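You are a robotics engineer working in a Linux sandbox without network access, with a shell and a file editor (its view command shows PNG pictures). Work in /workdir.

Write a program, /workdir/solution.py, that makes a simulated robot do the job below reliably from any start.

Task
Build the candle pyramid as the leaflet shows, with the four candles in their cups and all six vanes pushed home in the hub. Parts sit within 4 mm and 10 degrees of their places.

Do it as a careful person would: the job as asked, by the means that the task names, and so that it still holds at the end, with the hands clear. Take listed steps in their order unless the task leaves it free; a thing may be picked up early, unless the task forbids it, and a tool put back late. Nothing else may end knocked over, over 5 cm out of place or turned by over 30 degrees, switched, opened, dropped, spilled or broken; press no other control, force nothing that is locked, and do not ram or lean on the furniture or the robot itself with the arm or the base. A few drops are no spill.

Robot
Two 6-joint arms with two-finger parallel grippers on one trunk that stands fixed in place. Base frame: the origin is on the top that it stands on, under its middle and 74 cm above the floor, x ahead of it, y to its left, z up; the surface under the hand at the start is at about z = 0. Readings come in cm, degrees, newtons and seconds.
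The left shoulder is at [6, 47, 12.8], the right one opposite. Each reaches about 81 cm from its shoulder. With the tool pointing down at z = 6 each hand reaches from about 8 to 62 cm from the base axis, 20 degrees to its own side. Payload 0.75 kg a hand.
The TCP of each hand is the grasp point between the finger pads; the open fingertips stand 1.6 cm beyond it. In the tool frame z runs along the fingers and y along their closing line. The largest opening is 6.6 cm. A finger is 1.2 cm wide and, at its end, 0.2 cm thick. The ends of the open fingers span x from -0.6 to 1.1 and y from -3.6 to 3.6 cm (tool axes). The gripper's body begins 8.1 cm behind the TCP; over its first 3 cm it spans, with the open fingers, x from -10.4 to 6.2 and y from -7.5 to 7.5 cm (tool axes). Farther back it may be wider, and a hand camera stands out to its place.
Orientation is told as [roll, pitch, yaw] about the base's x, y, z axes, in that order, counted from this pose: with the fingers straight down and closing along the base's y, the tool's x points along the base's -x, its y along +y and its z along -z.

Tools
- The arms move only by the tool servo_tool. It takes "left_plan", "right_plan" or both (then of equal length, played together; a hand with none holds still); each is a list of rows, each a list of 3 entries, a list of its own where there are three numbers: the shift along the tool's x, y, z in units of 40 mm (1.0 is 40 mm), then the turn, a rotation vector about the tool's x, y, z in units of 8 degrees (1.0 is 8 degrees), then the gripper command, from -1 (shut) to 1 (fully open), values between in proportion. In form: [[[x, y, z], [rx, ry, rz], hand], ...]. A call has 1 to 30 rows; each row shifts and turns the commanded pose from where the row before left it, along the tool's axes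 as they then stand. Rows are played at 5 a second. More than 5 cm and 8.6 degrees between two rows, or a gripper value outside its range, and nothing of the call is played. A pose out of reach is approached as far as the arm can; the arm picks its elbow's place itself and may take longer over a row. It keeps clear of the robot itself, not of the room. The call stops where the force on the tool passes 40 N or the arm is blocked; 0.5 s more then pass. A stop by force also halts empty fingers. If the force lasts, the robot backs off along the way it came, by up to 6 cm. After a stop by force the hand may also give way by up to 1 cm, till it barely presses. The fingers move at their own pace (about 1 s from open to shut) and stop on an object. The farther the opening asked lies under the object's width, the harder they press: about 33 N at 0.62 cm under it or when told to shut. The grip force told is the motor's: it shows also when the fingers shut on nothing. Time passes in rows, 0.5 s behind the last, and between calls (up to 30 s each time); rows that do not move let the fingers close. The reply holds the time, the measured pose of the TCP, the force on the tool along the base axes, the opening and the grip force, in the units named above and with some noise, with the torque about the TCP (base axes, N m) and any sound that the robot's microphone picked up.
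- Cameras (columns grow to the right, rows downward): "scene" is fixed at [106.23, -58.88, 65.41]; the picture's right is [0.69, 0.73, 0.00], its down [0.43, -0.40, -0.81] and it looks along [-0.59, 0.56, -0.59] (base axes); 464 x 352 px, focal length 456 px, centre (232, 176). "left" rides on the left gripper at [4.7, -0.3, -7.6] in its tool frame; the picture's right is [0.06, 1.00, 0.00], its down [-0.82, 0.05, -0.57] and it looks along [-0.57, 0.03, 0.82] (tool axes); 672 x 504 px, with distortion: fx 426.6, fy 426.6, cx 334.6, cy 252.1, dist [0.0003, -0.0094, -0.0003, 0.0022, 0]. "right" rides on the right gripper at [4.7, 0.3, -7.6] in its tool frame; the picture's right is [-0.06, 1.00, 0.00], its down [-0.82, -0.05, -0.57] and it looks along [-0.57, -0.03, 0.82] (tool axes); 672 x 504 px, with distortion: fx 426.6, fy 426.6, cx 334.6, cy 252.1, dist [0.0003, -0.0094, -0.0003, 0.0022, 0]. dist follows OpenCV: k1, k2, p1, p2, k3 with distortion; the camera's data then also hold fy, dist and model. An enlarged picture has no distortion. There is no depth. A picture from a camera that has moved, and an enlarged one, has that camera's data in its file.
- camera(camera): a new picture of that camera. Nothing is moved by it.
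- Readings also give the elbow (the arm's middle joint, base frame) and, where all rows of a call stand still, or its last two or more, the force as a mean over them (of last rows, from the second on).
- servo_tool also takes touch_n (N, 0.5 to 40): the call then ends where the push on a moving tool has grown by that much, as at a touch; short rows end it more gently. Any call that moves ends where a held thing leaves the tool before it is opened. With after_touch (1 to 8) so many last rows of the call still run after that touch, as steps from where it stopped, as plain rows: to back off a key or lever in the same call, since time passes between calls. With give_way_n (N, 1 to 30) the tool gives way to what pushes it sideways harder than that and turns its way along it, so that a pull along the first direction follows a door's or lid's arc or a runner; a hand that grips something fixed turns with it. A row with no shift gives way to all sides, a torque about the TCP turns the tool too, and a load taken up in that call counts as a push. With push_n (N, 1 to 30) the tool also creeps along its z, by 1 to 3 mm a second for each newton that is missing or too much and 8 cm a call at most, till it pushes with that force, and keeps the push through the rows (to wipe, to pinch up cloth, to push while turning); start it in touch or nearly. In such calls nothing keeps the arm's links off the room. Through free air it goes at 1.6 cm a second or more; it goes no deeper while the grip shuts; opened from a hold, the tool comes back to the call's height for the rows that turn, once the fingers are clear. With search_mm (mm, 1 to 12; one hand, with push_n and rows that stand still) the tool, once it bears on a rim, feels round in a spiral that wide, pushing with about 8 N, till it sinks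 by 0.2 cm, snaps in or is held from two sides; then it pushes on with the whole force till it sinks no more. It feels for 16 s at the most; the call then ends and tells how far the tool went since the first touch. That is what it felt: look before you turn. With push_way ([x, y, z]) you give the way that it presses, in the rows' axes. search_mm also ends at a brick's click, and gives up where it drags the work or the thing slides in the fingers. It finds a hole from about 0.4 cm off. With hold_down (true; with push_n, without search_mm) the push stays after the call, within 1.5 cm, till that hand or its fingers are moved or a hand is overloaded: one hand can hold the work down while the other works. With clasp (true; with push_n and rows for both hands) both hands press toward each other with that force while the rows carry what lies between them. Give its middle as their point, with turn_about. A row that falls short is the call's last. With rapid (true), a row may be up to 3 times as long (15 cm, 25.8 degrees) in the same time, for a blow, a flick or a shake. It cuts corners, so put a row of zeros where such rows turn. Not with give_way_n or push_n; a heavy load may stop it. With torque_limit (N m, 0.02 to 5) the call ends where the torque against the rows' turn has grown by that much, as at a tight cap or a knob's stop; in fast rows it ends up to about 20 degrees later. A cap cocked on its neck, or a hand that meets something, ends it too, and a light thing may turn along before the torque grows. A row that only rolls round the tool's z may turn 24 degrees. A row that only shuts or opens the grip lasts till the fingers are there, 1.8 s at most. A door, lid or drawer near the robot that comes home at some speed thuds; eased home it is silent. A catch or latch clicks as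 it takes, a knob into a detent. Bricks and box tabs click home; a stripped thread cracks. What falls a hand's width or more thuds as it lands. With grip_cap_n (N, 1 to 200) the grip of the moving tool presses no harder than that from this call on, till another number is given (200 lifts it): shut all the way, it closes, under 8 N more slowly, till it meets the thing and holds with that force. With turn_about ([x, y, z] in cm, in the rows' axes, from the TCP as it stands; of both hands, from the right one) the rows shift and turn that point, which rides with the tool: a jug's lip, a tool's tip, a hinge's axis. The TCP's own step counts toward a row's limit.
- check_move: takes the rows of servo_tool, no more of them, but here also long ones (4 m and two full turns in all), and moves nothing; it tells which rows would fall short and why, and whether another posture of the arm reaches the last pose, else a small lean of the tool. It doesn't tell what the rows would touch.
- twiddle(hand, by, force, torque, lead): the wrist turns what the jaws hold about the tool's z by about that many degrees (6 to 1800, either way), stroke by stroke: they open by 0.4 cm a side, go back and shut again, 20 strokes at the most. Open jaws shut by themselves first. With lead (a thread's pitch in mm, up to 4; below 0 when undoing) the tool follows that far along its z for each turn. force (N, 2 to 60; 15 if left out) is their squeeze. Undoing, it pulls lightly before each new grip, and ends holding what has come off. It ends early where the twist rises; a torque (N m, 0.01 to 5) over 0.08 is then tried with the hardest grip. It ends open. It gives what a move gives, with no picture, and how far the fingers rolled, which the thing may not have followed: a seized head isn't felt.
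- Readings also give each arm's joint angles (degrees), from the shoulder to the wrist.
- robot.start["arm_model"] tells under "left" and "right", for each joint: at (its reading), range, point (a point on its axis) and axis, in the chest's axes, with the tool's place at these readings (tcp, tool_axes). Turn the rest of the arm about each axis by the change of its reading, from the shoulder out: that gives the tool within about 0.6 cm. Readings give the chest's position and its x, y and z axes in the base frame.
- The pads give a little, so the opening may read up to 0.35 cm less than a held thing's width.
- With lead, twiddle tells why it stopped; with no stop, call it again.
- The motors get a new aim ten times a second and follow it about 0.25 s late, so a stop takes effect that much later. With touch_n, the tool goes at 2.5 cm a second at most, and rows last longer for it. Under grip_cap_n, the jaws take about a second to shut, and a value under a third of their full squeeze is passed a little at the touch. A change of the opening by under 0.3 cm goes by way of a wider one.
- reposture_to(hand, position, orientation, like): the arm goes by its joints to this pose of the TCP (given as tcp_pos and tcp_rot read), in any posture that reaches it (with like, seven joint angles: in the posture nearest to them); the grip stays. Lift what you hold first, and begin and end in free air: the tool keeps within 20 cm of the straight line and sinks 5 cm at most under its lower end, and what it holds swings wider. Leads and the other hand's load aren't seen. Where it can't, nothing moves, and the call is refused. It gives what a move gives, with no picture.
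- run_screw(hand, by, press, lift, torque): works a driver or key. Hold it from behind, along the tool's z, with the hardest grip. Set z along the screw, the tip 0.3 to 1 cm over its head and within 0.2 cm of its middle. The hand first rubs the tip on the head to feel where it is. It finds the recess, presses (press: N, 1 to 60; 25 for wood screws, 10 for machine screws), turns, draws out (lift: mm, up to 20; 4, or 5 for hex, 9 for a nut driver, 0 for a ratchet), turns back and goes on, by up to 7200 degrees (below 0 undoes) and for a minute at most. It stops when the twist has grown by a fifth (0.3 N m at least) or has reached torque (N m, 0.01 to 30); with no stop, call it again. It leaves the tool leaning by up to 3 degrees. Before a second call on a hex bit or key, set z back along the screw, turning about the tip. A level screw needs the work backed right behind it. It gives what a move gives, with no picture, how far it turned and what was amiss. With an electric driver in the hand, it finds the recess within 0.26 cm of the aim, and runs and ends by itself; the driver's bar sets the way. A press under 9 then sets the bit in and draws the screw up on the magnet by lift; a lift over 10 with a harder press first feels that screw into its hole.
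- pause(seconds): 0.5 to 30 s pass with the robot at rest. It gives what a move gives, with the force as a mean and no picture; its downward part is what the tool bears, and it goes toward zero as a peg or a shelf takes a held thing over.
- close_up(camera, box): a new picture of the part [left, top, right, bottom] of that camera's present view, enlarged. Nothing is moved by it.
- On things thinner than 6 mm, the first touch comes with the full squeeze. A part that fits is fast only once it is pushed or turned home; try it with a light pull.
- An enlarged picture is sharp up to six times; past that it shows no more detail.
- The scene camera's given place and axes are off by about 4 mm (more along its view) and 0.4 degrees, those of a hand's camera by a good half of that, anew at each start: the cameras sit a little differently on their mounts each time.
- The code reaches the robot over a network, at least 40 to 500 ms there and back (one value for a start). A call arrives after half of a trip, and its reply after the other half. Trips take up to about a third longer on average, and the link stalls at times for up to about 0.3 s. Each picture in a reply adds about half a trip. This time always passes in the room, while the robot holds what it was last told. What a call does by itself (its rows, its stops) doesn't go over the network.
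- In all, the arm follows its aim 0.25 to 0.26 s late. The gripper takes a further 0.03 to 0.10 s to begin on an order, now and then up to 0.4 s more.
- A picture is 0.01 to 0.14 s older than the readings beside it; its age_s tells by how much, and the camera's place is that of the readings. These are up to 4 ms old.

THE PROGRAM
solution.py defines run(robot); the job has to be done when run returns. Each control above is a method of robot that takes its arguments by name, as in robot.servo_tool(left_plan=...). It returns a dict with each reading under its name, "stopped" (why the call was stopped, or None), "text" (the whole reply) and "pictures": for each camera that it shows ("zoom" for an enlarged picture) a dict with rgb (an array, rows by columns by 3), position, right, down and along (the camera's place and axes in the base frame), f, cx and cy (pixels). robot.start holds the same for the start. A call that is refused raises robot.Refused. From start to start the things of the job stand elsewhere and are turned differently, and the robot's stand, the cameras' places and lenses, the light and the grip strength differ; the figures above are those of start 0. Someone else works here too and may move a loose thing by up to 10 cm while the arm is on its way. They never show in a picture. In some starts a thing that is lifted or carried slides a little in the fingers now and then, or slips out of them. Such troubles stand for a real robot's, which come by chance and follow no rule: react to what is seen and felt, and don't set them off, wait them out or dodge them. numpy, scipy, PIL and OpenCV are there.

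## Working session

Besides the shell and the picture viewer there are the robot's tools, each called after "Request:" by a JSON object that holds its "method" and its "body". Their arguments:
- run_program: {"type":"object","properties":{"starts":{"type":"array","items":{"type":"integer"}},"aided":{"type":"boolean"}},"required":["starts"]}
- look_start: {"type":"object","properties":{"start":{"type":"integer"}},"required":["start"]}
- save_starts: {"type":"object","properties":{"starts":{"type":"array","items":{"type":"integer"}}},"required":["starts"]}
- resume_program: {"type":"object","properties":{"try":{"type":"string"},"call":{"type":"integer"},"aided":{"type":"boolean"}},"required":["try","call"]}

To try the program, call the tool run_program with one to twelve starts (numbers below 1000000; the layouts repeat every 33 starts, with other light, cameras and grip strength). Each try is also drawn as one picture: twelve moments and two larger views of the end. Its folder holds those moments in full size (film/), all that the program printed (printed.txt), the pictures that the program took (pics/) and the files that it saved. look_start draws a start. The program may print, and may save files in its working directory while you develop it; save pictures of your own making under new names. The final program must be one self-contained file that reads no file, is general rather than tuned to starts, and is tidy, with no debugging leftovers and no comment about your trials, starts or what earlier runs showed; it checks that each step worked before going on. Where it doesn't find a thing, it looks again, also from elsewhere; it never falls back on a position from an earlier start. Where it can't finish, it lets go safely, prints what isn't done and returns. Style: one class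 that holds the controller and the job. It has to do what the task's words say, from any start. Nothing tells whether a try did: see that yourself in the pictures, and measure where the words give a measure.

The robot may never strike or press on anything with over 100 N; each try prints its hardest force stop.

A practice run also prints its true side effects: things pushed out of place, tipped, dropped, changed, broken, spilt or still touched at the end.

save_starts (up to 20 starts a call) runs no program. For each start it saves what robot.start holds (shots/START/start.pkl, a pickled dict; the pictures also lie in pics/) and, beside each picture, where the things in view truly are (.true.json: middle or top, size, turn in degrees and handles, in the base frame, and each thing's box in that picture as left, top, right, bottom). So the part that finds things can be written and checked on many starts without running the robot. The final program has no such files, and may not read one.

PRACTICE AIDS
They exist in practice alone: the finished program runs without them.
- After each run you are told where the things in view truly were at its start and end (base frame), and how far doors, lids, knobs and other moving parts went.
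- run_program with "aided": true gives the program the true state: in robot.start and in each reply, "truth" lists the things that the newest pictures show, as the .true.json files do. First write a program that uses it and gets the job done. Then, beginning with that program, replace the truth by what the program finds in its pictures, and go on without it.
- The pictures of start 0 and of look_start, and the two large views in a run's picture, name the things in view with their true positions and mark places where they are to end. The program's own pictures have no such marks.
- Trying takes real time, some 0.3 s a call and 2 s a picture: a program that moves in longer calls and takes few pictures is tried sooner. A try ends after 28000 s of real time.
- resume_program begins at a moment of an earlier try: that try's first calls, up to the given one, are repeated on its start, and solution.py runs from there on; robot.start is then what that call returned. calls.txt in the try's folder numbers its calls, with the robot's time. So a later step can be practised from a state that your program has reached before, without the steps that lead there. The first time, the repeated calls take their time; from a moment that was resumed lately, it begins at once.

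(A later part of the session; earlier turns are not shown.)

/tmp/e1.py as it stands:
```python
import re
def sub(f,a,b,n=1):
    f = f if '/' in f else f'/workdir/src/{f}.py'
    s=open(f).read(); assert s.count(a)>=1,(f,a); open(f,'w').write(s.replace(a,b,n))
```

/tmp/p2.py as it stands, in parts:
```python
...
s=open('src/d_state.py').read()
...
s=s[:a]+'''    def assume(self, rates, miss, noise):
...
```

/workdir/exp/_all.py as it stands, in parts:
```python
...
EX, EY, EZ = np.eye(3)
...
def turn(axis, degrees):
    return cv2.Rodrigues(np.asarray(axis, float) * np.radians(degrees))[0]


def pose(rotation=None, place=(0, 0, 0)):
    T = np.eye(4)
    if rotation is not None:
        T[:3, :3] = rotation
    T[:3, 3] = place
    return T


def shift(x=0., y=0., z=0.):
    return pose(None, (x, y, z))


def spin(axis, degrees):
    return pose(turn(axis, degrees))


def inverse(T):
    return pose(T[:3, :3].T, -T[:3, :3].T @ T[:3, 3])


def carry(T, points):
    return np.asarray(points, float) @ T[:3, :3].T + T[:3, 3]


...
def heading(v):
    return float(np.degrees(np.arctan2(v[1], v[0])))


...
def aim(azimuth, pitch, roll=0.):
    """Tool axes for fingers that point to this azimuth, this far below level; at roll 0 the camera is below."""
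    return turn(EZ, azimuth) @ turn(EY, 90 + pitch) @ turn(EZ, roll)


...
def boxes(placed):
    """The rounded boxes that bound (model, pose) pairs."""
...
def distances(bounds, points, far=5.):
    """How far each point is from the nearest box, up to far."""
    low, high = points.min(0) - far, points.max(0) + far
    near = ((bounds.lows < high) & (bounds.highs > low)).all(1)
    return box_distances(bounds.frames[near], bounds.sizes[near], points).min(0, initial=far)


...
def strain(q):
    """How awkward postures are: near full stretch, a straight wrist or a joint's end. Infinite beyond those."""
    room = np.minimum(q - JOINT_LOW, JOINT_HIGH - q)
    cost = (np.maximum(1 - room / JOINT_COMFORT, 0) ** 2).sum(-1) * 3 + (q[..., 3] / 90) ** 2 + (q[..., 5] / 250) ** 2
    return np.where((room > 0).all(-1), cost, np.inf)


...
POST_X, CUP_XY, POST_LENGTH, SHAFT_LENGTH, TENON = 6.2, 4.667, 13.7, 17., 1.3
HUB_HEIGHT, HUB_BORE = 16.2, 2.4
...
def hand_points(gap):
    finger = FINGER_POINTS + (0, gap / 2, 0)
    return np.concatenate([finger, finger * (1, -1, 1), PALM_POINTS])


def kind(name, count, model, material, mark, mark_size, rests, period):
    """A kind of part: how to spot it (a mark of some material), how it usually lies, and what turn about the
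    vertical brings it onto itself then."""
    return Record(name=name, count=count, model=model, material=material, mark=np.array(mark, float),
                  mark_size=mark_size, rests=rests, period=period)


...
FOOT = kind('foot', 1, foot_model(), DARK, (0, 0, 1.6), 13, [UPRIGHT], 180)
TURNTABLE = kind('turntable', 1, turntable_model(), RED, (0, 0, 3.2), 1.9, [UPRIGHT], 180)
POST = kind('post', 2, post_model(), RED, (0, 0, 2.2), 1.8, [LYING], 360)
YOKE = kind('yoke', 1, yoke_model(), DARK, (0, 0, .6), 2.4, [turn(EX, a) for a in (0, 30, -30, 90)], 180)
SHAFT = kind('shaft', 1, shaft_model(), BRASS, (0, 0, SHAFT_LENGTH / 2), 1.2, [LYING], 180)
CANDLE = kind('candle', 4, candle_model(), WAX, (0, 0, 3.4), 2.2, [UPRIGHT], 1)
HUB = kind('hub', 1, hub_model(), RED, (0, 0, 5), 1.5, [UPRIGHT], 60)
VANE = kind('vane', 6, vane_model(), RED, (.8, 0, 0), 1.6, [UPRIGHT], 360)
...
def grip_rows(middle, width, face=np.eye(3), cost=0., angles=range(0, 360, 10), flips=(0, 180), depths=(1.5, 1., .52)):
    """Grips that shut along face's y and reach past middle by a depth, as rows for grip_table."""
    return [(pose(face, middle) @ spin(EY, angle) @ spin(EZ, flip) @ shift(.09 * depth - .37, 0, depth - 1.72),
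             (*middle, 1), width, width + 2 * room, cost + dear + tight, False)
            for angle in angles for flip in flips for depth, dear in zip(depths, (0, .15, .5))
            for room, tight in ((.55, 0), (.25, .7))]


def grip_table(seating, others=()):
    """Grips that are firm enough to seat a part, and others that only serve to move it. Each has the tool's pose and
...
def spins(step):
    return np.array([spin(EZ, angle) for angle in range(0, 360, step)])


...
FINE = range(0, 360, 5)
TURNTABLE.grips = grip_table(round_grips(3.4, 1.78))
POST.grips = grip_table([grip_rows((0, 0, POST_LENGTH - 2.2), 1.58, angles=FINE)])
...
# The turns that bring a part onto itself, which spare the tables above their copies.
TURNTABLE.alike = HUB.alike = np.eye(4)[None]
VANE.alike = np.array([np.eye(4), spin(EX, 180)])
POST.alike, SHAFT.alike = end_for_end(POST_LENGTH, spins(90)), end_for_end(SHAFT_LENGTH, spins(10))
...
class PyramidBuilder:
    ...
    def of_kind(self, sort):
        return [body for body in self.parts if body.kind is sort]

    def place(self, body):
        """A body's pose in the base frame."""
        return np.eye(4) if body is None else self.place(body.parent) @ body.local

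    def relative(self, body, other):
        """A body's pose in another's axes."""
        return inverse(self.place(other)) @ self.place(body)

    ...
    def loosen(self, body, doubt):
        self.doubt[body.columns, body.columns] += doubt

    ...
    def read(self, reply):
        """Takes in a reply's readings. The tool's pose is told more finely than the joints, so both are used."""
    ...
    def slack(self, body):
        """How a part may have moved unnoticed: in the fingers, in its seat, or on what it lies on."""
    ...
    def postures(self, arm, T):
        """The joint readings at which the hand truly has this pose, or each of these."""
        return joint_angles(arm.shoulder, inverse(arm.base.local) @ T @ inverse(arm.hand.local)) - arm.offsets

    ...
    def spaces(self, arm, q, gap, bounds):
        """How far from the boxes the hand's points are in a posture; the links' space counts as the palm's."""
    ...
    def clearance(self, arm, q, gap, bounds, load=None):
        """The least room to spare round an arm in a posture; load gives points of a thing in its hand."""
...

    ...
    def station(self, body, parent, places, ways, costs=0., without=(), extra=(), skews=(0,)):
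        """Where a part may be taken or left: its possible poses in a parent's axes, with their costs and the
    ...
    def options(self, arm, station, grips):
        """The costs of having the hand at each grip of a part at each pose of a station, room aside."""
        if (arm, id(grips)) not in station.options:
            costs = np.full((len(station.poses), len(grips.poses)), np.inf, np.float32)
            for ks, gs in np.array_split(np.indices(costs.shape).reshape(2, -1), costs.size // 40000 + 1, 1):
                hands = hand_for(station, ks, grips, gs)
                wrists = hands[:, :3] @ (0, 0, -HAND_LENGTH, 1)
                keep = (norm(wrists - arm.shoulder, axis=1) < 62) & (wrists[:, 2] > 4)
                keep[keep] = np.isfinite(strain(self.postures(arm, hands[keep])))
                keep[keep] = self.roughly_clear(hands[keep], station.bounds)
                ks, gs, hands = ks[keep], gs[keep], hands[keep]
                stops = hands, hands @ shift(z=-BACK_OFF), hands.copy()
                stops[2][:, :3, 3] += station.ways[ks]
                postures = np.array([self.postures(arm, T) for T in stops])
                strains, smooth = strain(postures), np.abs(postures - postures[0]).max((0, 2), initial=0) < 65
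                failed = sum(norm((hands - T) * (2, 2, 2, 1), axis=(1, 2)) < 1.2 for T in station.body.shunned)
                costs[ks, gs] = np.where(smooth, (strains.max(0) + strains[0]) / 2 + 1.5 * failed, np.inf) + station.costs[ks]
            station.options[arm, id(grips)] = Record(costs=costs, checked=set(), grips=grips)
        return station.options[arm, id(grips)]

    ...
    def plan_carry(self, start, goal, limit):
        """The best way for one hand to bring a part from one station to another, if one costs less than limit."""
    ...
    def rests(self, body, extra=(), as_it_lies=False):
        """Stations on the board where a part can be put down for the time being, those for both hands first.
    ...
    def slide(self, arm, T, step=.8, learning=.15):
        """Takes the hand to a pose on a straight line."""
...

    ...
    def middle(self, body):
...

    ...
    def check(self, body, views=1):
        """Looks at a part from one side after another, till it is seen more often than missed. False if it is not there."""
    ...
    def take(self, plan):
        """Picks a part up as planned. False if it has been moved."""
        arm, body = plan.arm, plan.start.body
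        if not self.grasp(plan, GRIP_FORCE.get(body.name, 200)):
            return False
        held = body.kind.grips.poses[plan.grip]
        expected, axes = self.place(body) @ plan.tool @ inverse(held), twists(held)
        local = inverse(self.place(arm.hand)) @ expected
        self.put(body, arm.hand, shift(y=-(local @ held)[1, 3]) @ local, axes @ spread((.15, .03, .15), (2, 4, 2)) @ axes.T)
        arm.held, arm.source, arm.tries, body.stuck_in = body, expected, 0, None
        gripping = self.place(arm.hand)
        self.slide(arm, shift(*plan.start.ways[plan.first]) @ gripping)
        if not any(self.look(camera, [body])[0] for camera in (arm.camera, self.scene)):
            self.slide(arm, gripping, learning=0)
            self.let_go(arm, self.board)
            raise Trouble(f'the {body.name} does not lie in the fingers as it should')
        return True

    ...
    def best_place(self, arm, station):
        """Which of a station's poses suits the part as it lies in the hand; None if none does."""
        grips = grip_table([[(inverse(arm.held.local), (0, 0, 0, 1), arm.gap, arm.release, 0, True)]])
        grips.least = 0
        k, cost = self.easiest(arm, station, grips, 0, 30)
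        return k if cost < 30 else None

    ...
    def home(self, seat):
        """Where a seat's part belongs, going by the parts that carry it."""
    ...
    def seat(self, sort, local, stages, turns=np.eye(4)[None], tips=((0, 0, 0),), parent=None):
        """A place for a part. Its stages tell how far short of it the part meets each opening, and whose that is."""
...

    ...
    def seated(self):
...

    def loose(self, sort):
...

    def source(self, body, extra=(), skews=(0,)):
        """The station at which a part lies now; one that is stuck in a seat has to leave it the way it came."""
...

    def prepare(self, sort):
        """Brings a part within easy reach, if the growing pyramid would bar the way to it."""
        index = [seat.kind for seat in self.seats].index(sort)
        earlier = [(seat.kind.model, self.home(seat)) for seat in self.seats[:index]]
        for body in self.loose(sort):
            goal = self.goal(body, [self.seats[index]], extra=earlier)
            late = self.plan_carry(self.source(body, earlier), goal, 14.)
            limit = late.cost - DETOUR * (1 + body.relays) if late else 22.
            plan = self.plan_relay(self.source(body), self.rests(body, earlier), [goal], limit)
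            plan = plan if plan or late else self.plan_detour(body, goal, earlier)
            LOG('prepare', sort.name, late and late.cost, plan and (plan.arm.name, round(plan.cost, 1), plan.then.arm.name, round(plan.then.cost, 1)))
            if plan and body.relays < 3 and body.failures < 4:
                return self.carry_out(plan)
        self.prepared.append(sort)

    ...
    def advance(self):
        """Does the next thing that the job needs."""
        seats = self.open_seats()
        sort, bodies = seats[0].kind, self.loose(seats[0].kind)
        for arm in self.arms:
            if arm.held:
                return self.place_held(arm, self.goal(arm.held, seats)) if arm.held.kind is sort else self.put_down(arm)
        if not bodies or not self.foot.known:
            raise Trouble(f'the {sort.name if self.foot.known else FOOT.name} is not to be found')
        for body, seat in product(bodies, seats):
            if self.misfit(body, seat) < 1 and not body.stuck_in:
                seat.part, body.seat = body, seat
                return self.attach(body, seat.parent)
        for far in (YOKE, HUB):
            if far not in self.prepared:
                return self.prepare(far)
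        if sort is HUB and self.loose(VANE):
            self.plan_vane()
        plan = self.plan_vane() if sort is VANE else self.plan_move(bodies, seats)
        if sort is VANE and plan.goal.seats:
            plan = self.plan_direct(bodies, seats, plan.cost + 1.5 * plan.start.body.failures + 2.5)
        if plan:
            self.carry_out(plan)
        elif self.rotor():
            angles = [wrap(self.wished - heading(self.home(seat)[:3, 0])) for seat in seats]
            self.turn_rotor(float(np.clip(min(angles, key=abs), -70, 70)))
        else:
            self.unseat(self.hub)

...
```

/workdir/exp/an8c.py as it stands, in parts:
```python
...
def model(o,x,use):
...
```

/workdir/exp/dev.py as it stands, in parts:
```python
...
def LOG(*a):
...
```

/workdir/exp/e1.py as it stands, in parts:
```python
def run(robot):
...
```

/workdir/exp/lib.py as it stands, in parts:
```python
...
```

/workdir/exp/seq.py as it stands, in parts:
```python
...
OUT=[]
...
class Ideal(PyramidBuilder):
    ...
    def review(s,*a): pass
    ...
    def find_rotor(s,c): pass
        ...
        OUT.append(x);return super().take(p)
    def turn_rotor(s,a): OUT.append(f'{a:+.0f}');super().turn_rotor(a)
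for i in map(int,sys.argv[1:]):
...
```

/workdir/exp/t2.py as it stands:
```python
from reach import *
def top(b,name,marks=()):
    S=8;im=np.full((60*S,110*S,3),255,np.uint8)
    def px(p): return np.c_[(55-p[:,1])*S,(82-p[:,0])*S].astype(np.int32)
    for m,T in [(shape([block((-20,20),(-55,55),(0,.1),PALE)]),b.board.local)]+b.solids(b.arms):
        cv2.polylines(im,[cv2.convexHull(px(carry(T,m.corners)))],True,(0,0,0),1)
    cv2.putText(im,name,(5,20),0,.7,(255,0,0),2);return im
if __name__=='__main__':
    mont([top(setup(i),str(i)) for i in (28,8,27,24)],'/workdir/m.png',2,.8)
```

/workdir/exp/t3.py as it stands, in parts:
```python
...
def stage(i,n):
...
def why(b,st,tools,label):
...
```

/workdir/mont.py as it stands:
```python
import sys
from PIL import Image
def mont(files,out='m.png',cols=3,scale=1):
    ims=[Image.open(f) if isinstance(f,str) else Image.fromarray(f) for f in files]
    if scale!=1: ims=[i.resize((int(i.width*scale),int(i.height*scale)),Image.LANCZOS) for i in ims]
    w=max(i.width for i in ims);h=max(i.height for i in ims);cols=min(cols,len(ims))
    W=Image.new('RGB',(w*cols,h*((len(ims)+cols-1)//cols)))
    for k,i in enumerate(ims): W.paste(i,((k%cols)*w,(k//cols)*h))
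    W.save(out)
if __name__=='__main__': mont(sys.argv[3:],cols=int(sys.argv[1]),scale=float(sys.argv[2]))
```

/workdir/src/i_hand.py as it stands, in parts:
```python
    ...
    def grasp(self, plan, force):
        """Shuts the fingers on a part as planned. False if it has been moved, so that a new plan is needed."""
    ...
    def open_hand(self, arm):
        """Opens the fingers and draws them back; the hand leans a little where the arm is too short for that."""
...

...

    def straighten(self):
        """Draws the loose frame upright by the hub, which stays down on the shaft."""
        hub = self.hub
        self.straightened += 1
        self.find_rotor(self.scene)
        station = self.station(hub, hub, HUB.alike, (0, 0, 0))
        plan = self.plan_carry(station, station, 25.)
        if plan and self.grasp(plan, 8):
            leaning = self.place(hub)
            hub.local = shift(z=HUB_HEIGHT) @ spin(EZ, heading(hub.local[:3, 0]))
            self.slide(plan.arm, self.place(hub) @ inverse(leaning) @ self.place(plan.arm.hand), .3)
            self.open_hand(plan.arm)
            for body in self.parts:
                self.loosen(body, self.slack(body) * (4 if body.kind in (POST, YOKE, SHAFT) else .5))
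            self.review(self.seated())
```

```bash
cd /workdir/exp; cat > /tmp/e3.py <<'EOF'
exec(open('/tmp/e1.py').read())
sub('f_plan','''                keep[keep] = np.isfinite(strain(self.postures(arm, hands[keep])))
''','''                keep &= ~grips.hooks[gs] | (station.poses[ks, 2, 2] > .7)
                keep[keep] = np.isfinite(strain(self.postures(arm, hands[keep])))
''')
sub('i_hand','arm.gap, arm.release, 0, True)]])','arm.gap, arm.release, 0, arm.hooked)]])')
sub('i_hand','''        arm.held, arm.source, arm.tries, body.stuck_in = body, expected, 0, None
''','''        arm.held, arm.source, arm.tries, body.stuck_in = body, expected, 0, None
        arm.hooked = body.kind.grips.hooks[plan.grip]
''')
EOF
python3 /tmp/e3.py; cat t3.py; cat > t6.py <<'EOF'
from t3 import *
from t2 import top
b=stage(28,0);y=b.of_kind(YOKE)[0];seat=b.seats[3]
earlier=[(s.kind.model,b.home(s)) for s in b.seats[:3]]
goal=b.goal(y,[seat],extra=earlier);src=b.source(y)
g=YOKE.grips
for arm in b.arms:
    c=b.options(arm,goal,g).costs.min(0);print(arm.name,'goal',np.isfinite(c[g.seats]).sum(),c[g.seats].min(),'take',b.options(arm,src,g).costs.min())
t=time.time();n=0
for r in b.rests(y,earlier):
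    n+=1
    if n==1: print('list',time.time()-t)
    a=b.plan_carry(src,r,25);c=b.plan_carry(r,goal,25)
    if c or n<25: print(n,carry(r.poses[0],y.model.middle),round(heading(r.poses[0][:3,0])),a and (a.arm.name,round(a.cost,1)),c and (c.arm.name,round(c.cost,1)),round(time.time()-t))
    if time.time()-t>100: break
print(n)
mont([top(b,'28')],'/workdir/m.png',1,1)
EOF
python3 t6.py | head -70
```

```text
from reach import *
def stage(i,n):
    b=setup(i)
    for a in b.arms: b.set_joints(a,b.postures(a,pose(aim(-20*a.side,80),(28,36*a.side,30))))
    b.plan_seats()
    for s in b.seats[:n]:
        p=b.loose(s.kind)[0];s.part,p.seat=p,s;p.parent,p.local=s.parent,s.local
    return b
def why(b,st,tools,label):
    g=st.body.kind.grips
    for a in b.arms:
        o=b.options(a,st,tools);c=o.costs.min(0)+g.costs;n=np.isfinite(c).sum();best=[]
        for gr in np.argsort(c)[:min(n,600)]:
            k,x=b.easiest(a,st,g,tools,gr,50)
            if x<50: best.append((round(x+g.costs[gr],1),int(gr),bool(g.seats[gr])))
        print(label,a.name,'rough',n,'ok',len(best),'seating',sum(x[2] for x in best),sorted(best)[:3])
if __name__=='__main__':
  for i,n in ((28,3),(27,7),(8,9)):
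    b=stage(i,n);s=b.open_seats();body=b.loose(s[0].kind)[0];g=body.kind.grips
    print(i,body.name,b.middle(body),b.home(s[0])[:3,3])
    why(b,b.source(body),g.poses,'take');why(b,b.goal(body,s),g.held,'put')
left goal 0 inf take 0.08497691
right goal 416 0.06770481 take inf
list 0.5606794357299805
1 [42.24  7.22  2.  ] 91 ('left', np.float64(1.3)) ('right', np.float64(0.9)) 1
2 [48.26  5.83  2.  ] 31 ('left', np.float64(7.7)) None 3
3 [49.76  5.85  2.  ] 1 ('left', np.float64(4.7)) None 3
4 [42.19 10.22  2.  ] 91 ('left', np.float64(1.4)) ('right', np.float64(1.7)) 3
5 [45.32  2.78  2.  ] 61 ('left', np.float64(1.2)) ('right', np.float64(0.9)) 3
6 [52.76  5.91  2.  ] 1 ('left', np.float64(3.8)) None 4
7 [42.13 13.22  2.  ] 91 ('left', np.float64(1.4)) ('right', np.float64(3.6)) 4
8 [51.24  7.38  2.  ] 31 ('left', np.float64(5.9)) None 5
9 [55.76  5.96  2.  ] 1 ('left', np.float64(2.1)) None 5
10 [66.37  0.14  2.  ] 121 ('left', np.float64(2.5)) None 5
11 [63.29  4.59  2.  ] 121 ('left', np.float64(0.9)) None 5
12 [60.29  4.54  2.  ] 151 ('left', np.float64(1.3)) None 5
13 [57.29  4.48  2.  ] 151 ('left', np.float64(1.2)) None 5
14 [63.34  1.59  2.  ] 121 ('left', np.float64(1.2)) None 5
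15 [63.29  4.59  2.  ] 151 ('left', np.float64(1.8)) None 5
16 [67.87  0.17  2.  ] 91 None None 5
17 [58.74  7.51  2.  ] 1 ('left', np.float64(1.7)) None 6
18 [48.24  7.33  2.  ] 151 ('left', np.float64(2.0)) None 6
19 [42.08 16.22  2.  ] 91 ('left', np.float64(1.4)) None 6
20 [66.31  3.14  2.  ] 121 ('left', np.float64(2.0)) None 6
21 [54.21  8.93  2.  ] 31 ('left', np.float64(5.4)) None 6
22 [49.71  8.85  2.  ] 1 ('left', np.float64(3.0)) None 6
23 [66.31  3.14  2.  ] 91 None None 7
24 [60.29  4.54  2.  ] 121 ('left', np.float64(0.9)) None 7
58 [66.44 -4.36  2.  ] 61 None ('right', np.float64(2.6)) 9
59 [66.52 -8.86  2.  ] 61 None ('right', np.float64(1.7)) 9
75 [ 65.08 -11.88   2.  ] 31 None ('right', np.float64(1.1)) 10
77 [63.52 -8.91  2.  ] 61 None ('right', np.float64(3.1)) 11
117
```

View /workdir/m.png

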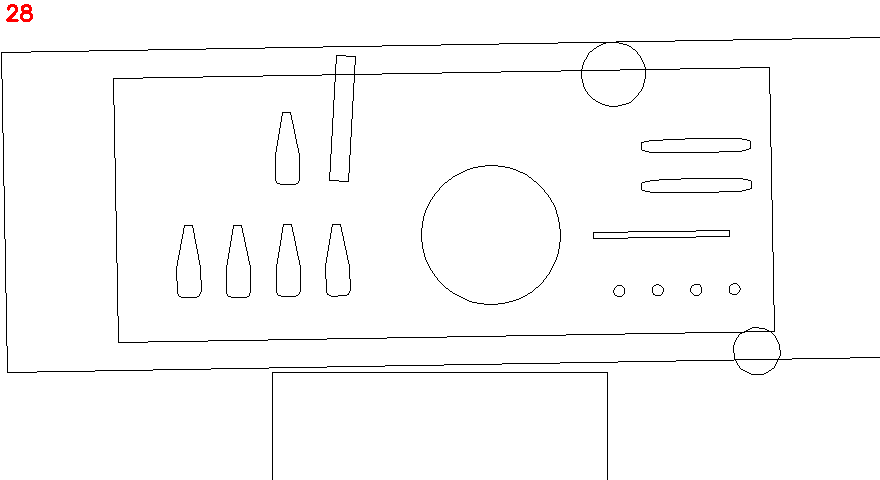

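```bash
cd /workdir/exp; sed -i "s/^OUT=\[\]/class Out(list):\n    def append(s,x):\n        list.append(s,x)\n        if os.environ.get('V'): print(x,round(time.time()-t0),flush=True)\nOUT=Out()/" seq.py; (timeout 280 python3 seq.py 1 2 14 > /tmp/s1.txt 2>&1 &); V=1 timeout 280 python3 seq.py 28 2>&1 | tr '\n' '|' | cut -c1-900; echo; cat /tmp/s1.txt
```

```text
yoL1> 2|tuR1 6|poR3 8|poR2 9|yoR1 10|shR3 14|TROUBLE:no hand can bring the candle to its seat 115|TROUBLE:no hand can bring the candle to its seat 235|

1 yoR12>k-33 yoL7>! yoL7> tuR2* poR5* poR2 yoL1 shR3 caL3 caR1 caR0> caL0 caR0 huR1 vaL0 vaL0 -70 vaL0 -70 vaL0 vaL2 -70 vaL1 83s 132MB 
2 tuR3 poR3 poR2 yoL7k33 shR3 caR0> caL2 caR0> caL2 caR1 caR0 huR1 vaL0 vaL0 -70 vaL0 vaL2 -70 vaL1 -70 vaL1 65s 138MB 
14 tuR0 poR2 poR2 yoR5k18 shR3 caL4 caR3 caR2 caR0 huR1 vaL0 vaL0 vaL2 -70 vaL1 -70 vaL1 -70 vaL1 51s 138MB 
```

```bash
cd /workdir/exp; sed -i 's/def why(b,st,tools,label)/def why(b,st,label)/; s/b.options(a,st,tools)/b.options(a,st,g)/; s/b.easiest(a,st,g,tools,gr,50)/b.easiest(a,st,g,gr,50)/' t3.py; cat > t6.py <<'EOF'
from t3 import *
b=stage(28,5);body=b.loose(CANDLE)[0];g=CANDLE.grips
for s in b.seats[5:9]:
    print(b.home(s)[:3,3]);why(b,b.goal(body,[s]),'put')
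s=b.seats[5];st=b.goal(body,[s]);arm=b.right
for arm in b.arms:
  res=[]
  for az in range(-130,131,4):
    for pitch in range(14,80,3):
      for roll in (0,180):
        H=pose(aim(az,pitch,roll),b.home(s)[:3,3]+(0,0,5.1))@shift(-.3,0,-.9)
        q=b.postures(arm,np.array([H,shift(z=2.8)@H]))
        if np.isfinite(strain(q)).all():
            res.append((round(min(b.clearance(arm,x,1.9,st.bounds) for x in q),2),az,pitch,roll,round(strain(q).max(),1)))
  print(arm.name,[tuple(map(float,r)) for r in sorted(res)[::-1][:8]])
EOF
python3 t6.py; grep -n "JOINT_" ../src/a_kin.py | head -4
```

```text
[58.58 -3.61  3.1 ]
put left rough 112 ok 0 seating 0 []
put right rough 62 ok 0 seating 0 []
[49.81 -0.42  3.1 ]
put left rough 308 ok 264 seating 256 [(np.float64(0.0), 60, True), (np.float64(0.0), 68, True), (np.float64(0.2), 62, True)]
put right rough 252 ok 44 seating 44 [(np.float64(2.5), 66, True), (np.float64(2.5), 70, True), (np.float64(2.7), 236, True)]
[ 55.39 -12.38   3.1 ]
put left rough 24 ok 0 seating 0 []
put right rough 282 ok 244 seating 236 [(np.float64(0.4), 64, True), (np.float64(0.4), 72, True), (np.float64(0.5), 66, True)]
[46.62 -9.19  3.1 ]
put left rough 234 ok 134 seating 126 [(np.float64(2.3), 86, True), (np.float64(2.3), 94, True), (np.float64(2.4), 254, True)]
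put right rough 388 ok 290 seating 282 [(np.float64(0.1), 60, True), (np.float64(0.2), 62, True), (np.float64(0.3), 46, True)]
left [(-0.38, -34.0, 14.0, 0.0, 5.7), (-0.39, -34.0, 29.0, 0.0, 2.2), (-0.43, -30.0, 26.0, 0.0, 2.1), (-0.49, -30.0, 14.0, 0.0, 3.1), (-0.49, -42.0, 35.0, 0.0, 0.9), (-0.5, -26.0, 26.0, 0.0, 1.3), (-0.53, -26.0, 23.0, 180.0, 1.8), (-0.53, -30.0, 23.0, 180.0, 2.7)]
right [(-0.38, 94.0, 23.0, 180.0, 2.7), (-0.47, 94.0, 23.0, 0.0, 2.8), (-0.49, 78.0, 26.0, 0.0, 0.8), (-0.56, 70.0, 26.0, 0.0, 0.9), (-0.57, 94.0, 26.0, 180.0, 2.9), (-0.57, 78.0, 26.0, 180.0, 0.8), (-0.58, 82.0, 29.0, 180.0, 0.7), (-0.59, 94.0, 26.0, 0.0, 3.1)]
6:JOINT_LOW = np.array([-130, -70, 23, -140, 12, -168.])
7:JOINT_HIGH = np.array([130, 66, 150, 140, 120, 168.])
8:JOINT_COMFORT = np.array([10, 8, 25, 20, 22, 12.])
11:JOINT_AXES = (2, 1, 1, 2, 1, 2)
```

```bash
cd /workdir; ls *.png exp/*.png 2>/dev/null | head -30; ls runs/00[1-5]*/ | head -40
```

```text
m.png
m2.png
m_scene.png
runs/003_start2/:
pics

runs/004_start0/:
calls.txt
film
film.png
pics
printed.txt
solution.py

runs/005_start0/:
calls.txt
film
film.png
log.pkl
pics
printed.txt
solution.py
```

```bash
cd /workdir; ls runs/001*/ runs/002*/ runs/004_start0/pics runs/001*/pics 2>/dev/null| head -60; python3 mont.py 4 0.6 $(ls runs/004_start0/pics/*.png | head -12)
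```

```text
runs/004_start0/pics:
000_left.json
000_left.png
000_right.json
000_right.png
000_scene.json
000_scene.png
002_scene.json
002_scene.png
003_zoom.json
003_zoom.png
004_zoom.json
004_zoom.png
005_zoom.json
005_zoom.png
006_zoom.json
006_zoom.png
007_zoom.json
007_zoom.png
008_zoom.json
008_zoom.png
009_zoom.json
009_zoom.png
010_zoom.json
010_zoom.png
011_zoom.json
011_zoom.png
012_zoom.json
012_zoom.png
013_zoom.json
013_zoom.png
014_zoom.json
014_zoom.png
```

View /workdir/m.png

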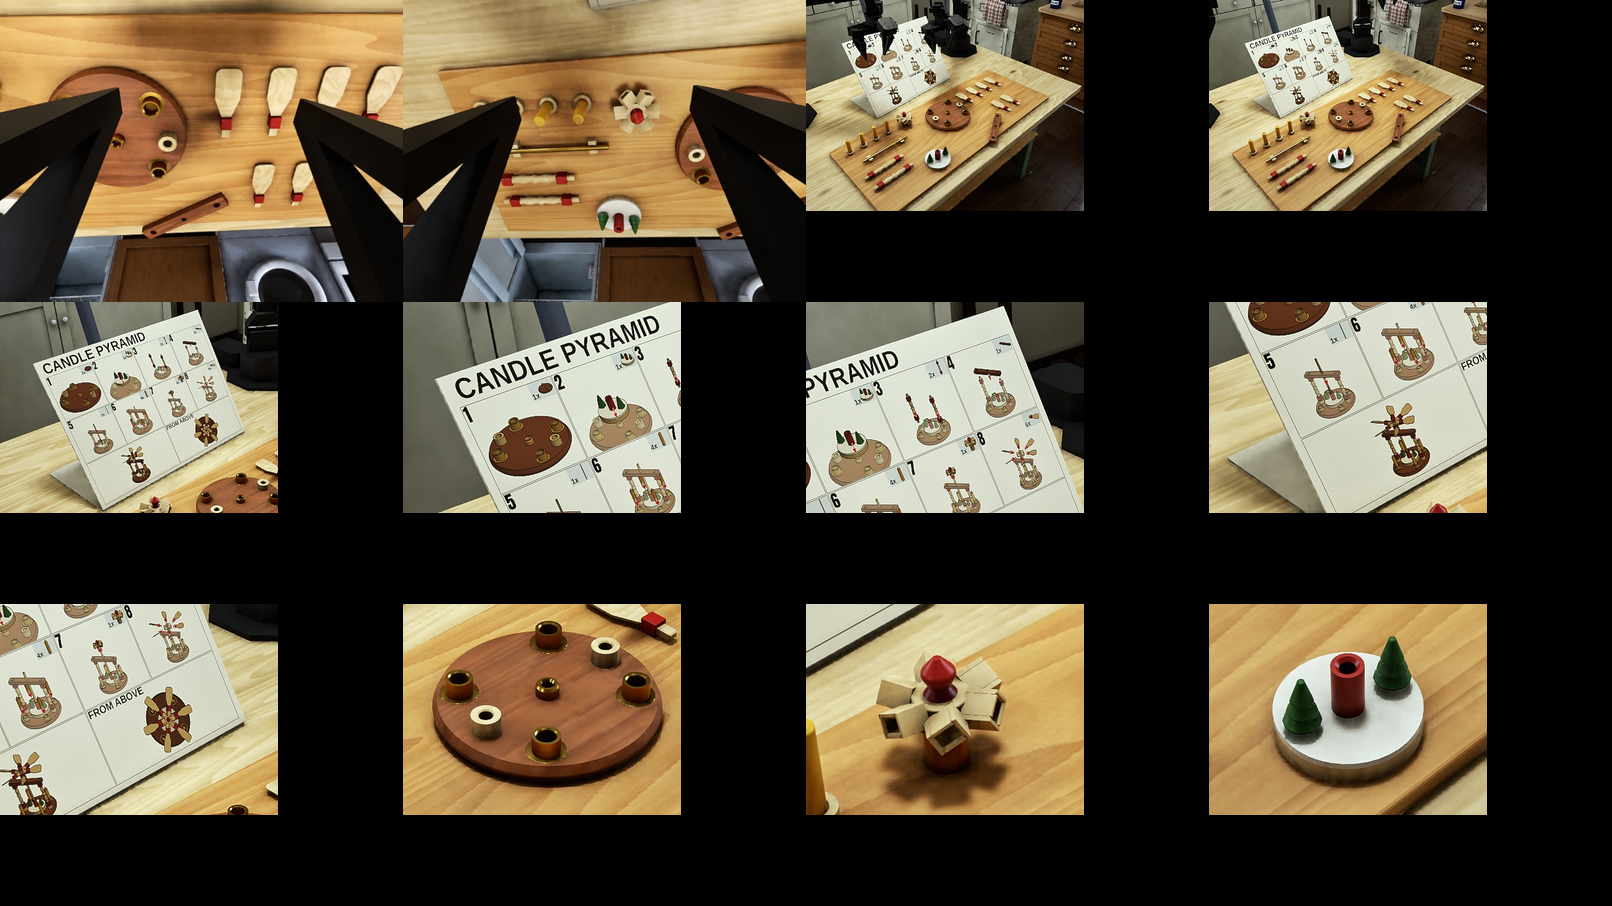

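```bash
cd /workdir/exp; cat > t6.py <<'EOF'
from t3 import *
b=stage(28,5);body=b.loose(CANDLE)[0];g=CANDLE.grips
s=b.seats[5];st=b.goal(body,[s]);arm=b.right
others=[p for p in b.parts if p.known and p is not body]+[b.board]
res=[]
for az in range(66,112,2):
  best=[]
  for pitch in range(10,50,2):
    for roll in (0,180):
      for h,d in product((3.4,4.4,5.1),(1.5,.8,.3)):
        H=pose(aim(az,pitch,roll),b.home(s)[:3,3]+(0,0,h))@shift(.09*d-.37,0,d-1.72)
        q=b.postures(arm,np.array([H,shift(z=2.8)@H]))
        if np.isfinite(strain(q)).all():
            best.append((round(min(b.clearance(arm,x,1.9,st.bounds) for x in q),2),az,pitch,roll,h,d,round(strain(q).max(),1),H,q))
  if best:
    r=max(best,key=lambda r:r[0]);H=r[-2];P=carry(H,hand_points(1.9))
    ds=[(round(float((distances(boxes([(o.model,b.place(o))]),P)).min()),2),o.name,hand_points(1.9)[distances(boxes([(o.model,b.place(o))]),P).argmin()].round(1).tolist()) for o in others]
    print(tuple(map(float,r[:-2])),sorted(ds)[:2],b.spaces(arm,r[-1][0],1.9,st.bounds)[-1].round(2),r[-1][0].round(0))
EOF
python3 t6.py
```

```text
(-0.4, 66.0, 12.0, 0.0, 4.4, 1.5, 1.9) [(-0.14, 'turntable', [2.8, 3.6, -4.0]), (-0.0, 'foot', [6.3, -1.2, -7.1])] 1.59 [  30.   48.   76.  114.   39. -129.]
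(-0.41, 68.0, 18.0, 0.0, 3.4, 1.5, 1.5) [(-0.04, 'turntable', [2.8, 3.6, -6.9]), (-0.01, 'foot', [6.3, -1.2, -7.1])] 2.05 [  29.   48.   72.  101.   37. -117.]
(-0.44, 70.0, 34.0, 0.0, 4.4, 1.5, 0.5) [(-0.04, 'yoke', [-2.7, 5.4, -9.8]), (0.29, 'post', [3.2, 5.4, -9.8])] 1.06 [ 31.  47.  61.  59.  38. -77.]
(-0.45, 72.0, 34.0, 0.0, 4.4, 1.5, 0.5) [(-0.05, 'post', [3.2, 5.4, -9.8]), (-0.04, 'yoke', [-2.7, 5.4, -9.8])] 1.42 [ 30.  48.  60.  58.  40. -78.]
(-0.66, 74.0, 36.0, 0.0, 4.4, 1.5, 0.4) [(-0.26, 'yoke', [-2.7, 5.4, -9.8]), (-0.18, 'post', [3.2, 5.4, -9.8])] 1.75 [ 30.  50.  56.  54.  44. -74.]
(-0.6, 76.0, 36.0, 180.0, 3.4, 0.3, 0.6) [(-0.16, 'post', [-2.7, -5.4, -9.8]), (0.09, 'yoke', [3.2, -5.4, -9.8])] 2.74 [ 29.  49.  59.  57.  45. 101.]
(-0.45, 78.0, 18.0, 0.0, 3.4, 1.5, 1.2) [(-0.05, 'turntable', [1.2, 5.4, -6.9]), (-0.03, 'post', [1.2, 5.4, -9.8])] 3.2 [  27.   53.   63.   89.   48. -109.]
(-0.41, 80.0, 18.0, 0.0, 3.4, 1.5, 1.1) [(-0.01, 'foot', [6.3, -1.2, -7.1]), (0.15, 'turntable', [1.2, 5.4, -6.9])] 3.2 [  26.   54.   61.   87.   50. -108.]
(-0.51, 82.0, 28.0, 180.0, 5.1, 1.5, 0.7) [(-0.09, 'post', [-0.7, -7.5, -9.8]), (-0.02, 'yoke', [3.2, -7.5, -9.8])] 3.2 [27. 53. 54. 67. 52. 90.]
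(-0.65, 84.0, 48.0, 180.0, 4.4, 0.3, 2.9) [(-0.25, 'yoke', [1.2, -7.5, -9.8]), (-0.14, 'post', [-2.7, -7.5, -8.4])] 3.2 [ 30.  58.  32.  36.  67. 118.]
(-0.71, 86.0, 34.0, 0.0, 3.4, 0.3, 0.6) [(-0.31, 'post', [3.2, 7.5, -8.4]), (0.2, 'yoke', [-2.7, 7.5, -9.8])] 3.2 [ 27.  56.  46.  57.  58. -82.]
(-0.72, 88.0, 40.0, 180.0, 5.1, 1.5, 2.8) [(-0.32, 'post', [-2.7, -7.5, -8.4]), (-0.19, 'yoke', [3.2, -5.4, -8.4])] 3.2 [ 28.  60.  32.  47.  65. 108.]
(-0.61, 90.0, 20.0, 0.0, 3.4, 1.5, 1.4) [(-0.21, 'post', [-2.7, 7.5, -9.8]), (0.3, 'foot', [6.3, 0.0, -7.1])] 3.2 [ 25.  61.  45.  76.  62. -98.]
(-0.34, 92.0, 12.0, 0.0, 4.4, 1.5, 2.9) [(0.06, 'post', [-0.7, 7.5, -8.4]), (0.09, 'foot', [6.3, 0.0, -7.1])] 3.2 [  24.   64.   43.   84.   66. -103.]
(-0.09, 94.0, 16.0, 0.0, 3.4, 0.3, 3.3) [(0.31, 'foot', [6.3, 1.2, -7.1]), (0.35, 'post', [1.2, 7.5, -6.9])] 3.2 [  23.   65.   40.   78.   68. -100.]
(-0.11, 96.0, 24.0, 180.0, 5.1, 0.3, 4.8) [(0.51, 'board', [-10.6, -2.2, -7.7]), (0.54, 'post', [3.2, -7.5, -8.4])] 3.2 [24. 66. 31. 67. 71. 91.]
```

```bash
cd /workdir/exp; cat > t6.py <<'EOF'
from t3 import *
def worst(b,angle):
    foot=b.foot;keep=foot.local;foot.local=keep@spin(EZ,angle);body=b.of_kind(CANDLE)[0];out=[]
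    for s in b.seats[5:9]:
        r='-'
        for least in (2,1.6,1.3,1):
            CANDLE.grips.least=least;st=b.goal(body,[s]);p=b.plan_carry(st,st,20)
            if p: r=f'{least}{p.arm.name[0]}{p.cost/2:.1f}';break
        out.append(r)
    foot.local=keep;return out
for i in map(int,sys.argv[1:]):
    b=stage(i,5);w=worst(b,0);print(i,b.middle(b.foot)[:2],round(heading(b.place(b.foot)[:3,0])),*w,flush=True)
    if any(x[0]=='-' or x[:2] in('1l','1r') or x[:3]=='1.3' for x in w):
        for a in (-8,8): print('    ',a,*worst(b,a),flush=True)
EOF
(timeout 560 python3 t6.py $(seq 0 16) > /tmp/s1.txt 2>&1 &); timeout 560 python3 t6.py $(seq 17 32) > /tmp/s2.txt 2>&1; sleep 20; cat /tmp/s1.txt /tmp/s2.txt
```

```text
0 [48. -2.] 90 2l0.8 2l0.1 2r0.5 2r0.1
1 [51.7  5.3] 6 2l0.1 2r0.2 2l0.2 2r0.0
2 [50.5  7.4] 175 2l0.2 2l0.2 2r0.0 2r0.1
3 [48.1 -6.3] 10 2l0.0 2r0.2 2l0.0 2r0.2
4 [45.  -0.4] 106 2l0.3 2r1.1 2r0.1 2r0.1
5 [49.  5.] 90 2l0.6 2l0.2 2r0.9 2r0.0
6 [49.5  4.5] 91 2l0.7 2l0.2 2r1.0 2r0.0
7 [47.7  1.7] 90 2l0.7 2l0.1 2r0.7 2r0.1
8 [44.1 -7.7] 90 2l0.7 2l0.0 2r0.3 2r0.2
9 [48.4  3.4] 3 2l0.1 2l0.2 2r0.1 2r0.0
10 [49.2  5.9] 89 2l0.7 2l0.2 2r0.9 2r0.0
11 [49.7  3. ] 92 2l0.7 2l0.1 2r1.0 2r0.0
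12 [53.6  4.4] 88 2l1.1 2l0.1 2r1.4 2r0.0
13 [49.  -0.3] 92 2l0.8 2l0.1 2r0.8 2r0.1
14 [49.6  4.4] 91 2l0.7 2l0.2 2r1.0 2r0.0
15 [46.1 -3.1] -3 2l0.1 2l0.1 2r0.1 2r0.2
16 [46.7  6.9] -10 2l0.2 2l0.2 2r0.0 2r0.0
17 [48.5  4. ] 88 2l0.7 2l0.2 2r0.8 2r0.0
18 [47.9 -5.6] 89 2l0.9 2l0.0 2r0.5 2r0.2
19 [53.7 -7.6] 148 2l2.1 2l0.1 2r0.0 2r0.1
20 [49.2 -8.4] 76 2l4.0 2l0.0 2r0.3 2r0.2
21 [48.3  4.4] 90 2l0.6 2l0.2 2r1.0 2r0.0
22 [44.1  7.1] 7 2l0.1 2l0.2 2r0.1 2r0.0
23 [ 48.4 -10.5] -2 2l0.1 2r0.2 2l0.0 2r0.2
24 [57.2  4.1] -3 2l0.2 2l0.0 2r0.2 2r0.0
25 [48.4  4.8] 92 2l0.5 2l0.2 2r0.9 2r0.0
26 [42.8  6. ] -2 2l0.2 2l0.2 2r0.0 2r0.0
27 [48.7 -4.9] -171 2l0.0 2r0.2 2l0.1 2r0.2
28 [52.6 -6.4] -110 - 2l0.0 2r0.4 2r0.1
     -8 1.6r4.6 2l0.0 2r0.3 2r0.2
     8 2l4.6 2l0.0 2r0.5 2r0.1
29 [48.1  5.9] 89 2l0.6 2l0.2 2r1.0 2r0.0
30 [48.4  5.1] 90 2l0.6 2l0.2 2r0.9 2r0.0
31 [47.7  3.1] 91 2l0.6 2l0.2 2r0.8 2r0.0
32 [49.3  3.8] 91 2l0.7 2l0.2 2r0.9 2r0.0
```

```bash
cd /workdir/exp; cat > /tmp/e3.py <<'EOF'
exec(open('/tmp/e1.py').read())
s=open('/workdir/src/i_hand.py').read()
a=s.index('    def straighten(')
s=s[:a]+'''    def drag(self, body, local, force):
        """Grips a body where it stands, and draws it to a pose nearby that is given in its parent's axes."""
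        station = self.station(body, body, body.kind.alike, (0, 0, 0))
        plan = self.plan_carry(station, station, 25.)
        if plan and self.grasp(plan, force):
            hand, body.local = self.relative(plan.arm.hand, body), local
            self.slide(plan.arm, self.place(body) @ hand, .3)
            self.open_hand(plan.arm)

    def straighten(self):
        """Draws the loose frame upright by the hub, which stays down on the shaft."""
        self.straightened += 1
        self.find_rotor(self.scene)
        self.drag(self.hub, shift(z=HUB_HEIGHT) @ spin(EZ, heading(self.hub.local[:3, 0])), 8)
        for body in self.parts:
            self.loosen(body, self.slack(body) * (4 if body.kind in (POST, YOKE, SHAFT) else .5))
        self.review(self.seated())
'''
open('/workdir/src/i_hand.py','w').write(s)
sub('a_parts','''TURNTABLE.grips = grip''','''FOOT.grips = grip_table([grip_rows((POST_X, 0, 2.7), 2.2, turn(EZ, angle), 0, range(180, 240, 5), (180,), (.5, .2))
                         for angle in range(0, 360, 10)])
TURNTABLE.grips = grip''')
sub('a_parts','''TURNTABLE.alike = HUB.alike = np.eye(4)[None]
VANE.alike = np.array([np.eye(4), spin(EX, 180)])''','''TURNTABLE.alike = HUB.alike = np.eye(4)[None]
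FOOT.alike, VANE.alike = spins(180), np.array([np.eye(4), spin(EX, 180)])''')
sub('j_job','''    def prepare(self, sort):''','''    def hardest_cup(self, angle):
        """The cost of getting at the hardest cup once the frame stands, with the foot turned by an angle."""
        lying_now, self.foot.local = self.foot.local, self.foot.local @ spin(EZ, angle)
        frame = [(seat.kind.model, self.home(seat)) for seat in self.seats if seat.kind in (TURNTABLE, POST, YOKE, SHAFT)]
        goals = [self.goal(self.of_kind(CANDLE)[0], [seat], extra=frame) for seat in self.seats if seat.kind is CANDLE]
        self.foot.local = lying_now
        plans = [self.plan_carry(goal, goal, 20.) for goal in goals]
        return max(plan.cost if plan else 20. for plan in plans)

    def set_foot(self):
        """Turns the foot a little on the spot, if the frame would bar the way to one of its cups."""
        if self.hardest_cup(0) > 7 and self.foot.relays < 2:
            angle = min((-20, -14, -8, 8, 14, 20), key=lambda angle: max(self.hardest_cup(angle), 4) + abs(angle) / 5)
            LOG('foot turn', angle)
            self.foot.relays += 1
            self.drag(self.foot, self.foot.local @ spin(EZ, angle / self.foot.relays), 200)
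            self.loosen(self.foot, self.slack(self.foot))
            self.check(self.foot, views=2)
        else:
            self.prepared.append(FOOT)

    def prepare(self, sort):''')
sub('j_job','''        for far in (YOKE, HUB):
            if far not in self.prepared:
                return self.prepare(far)
''','''        for early in (FOOT, YOKE, HUB):
            if early not in self.prepared:
                return self.set_foot() if early is FOOT else self.prepare(early)
''')
sub('/workdir/exp/seq.py','''    def turn_rotor(''','''    def check(s,*a,**k): return True
    def drag(s,b,T,f): OUT.append(f'foot{heading((inverse(b.local)@T)[:3,0]):+.0f}');s.width=2.2;super().drag(b,T,f)
    def turn_rotor(''')
EOF
python3 /tmp/e3.py; (timeout 400 python3 seq.py 20 > /tmp/s1.txt 2>&1 &); timeout 400 python3 seq.py 28 > /tmp/s2.txt 2>&1; sleep 3; cat /tmp/s1.txt /tmp/s2.txt
```

```text
28 foot-14 yoL1> tuR1 poR3 poR2 yoR1 shR3 caR3 caR0> caL0 caR1 caR1 huR1 vaL1 -60 vaL1 -60 vaL1 -60 vaL1 -60 vaL2 -60 vaL3 114s 139MB 
```

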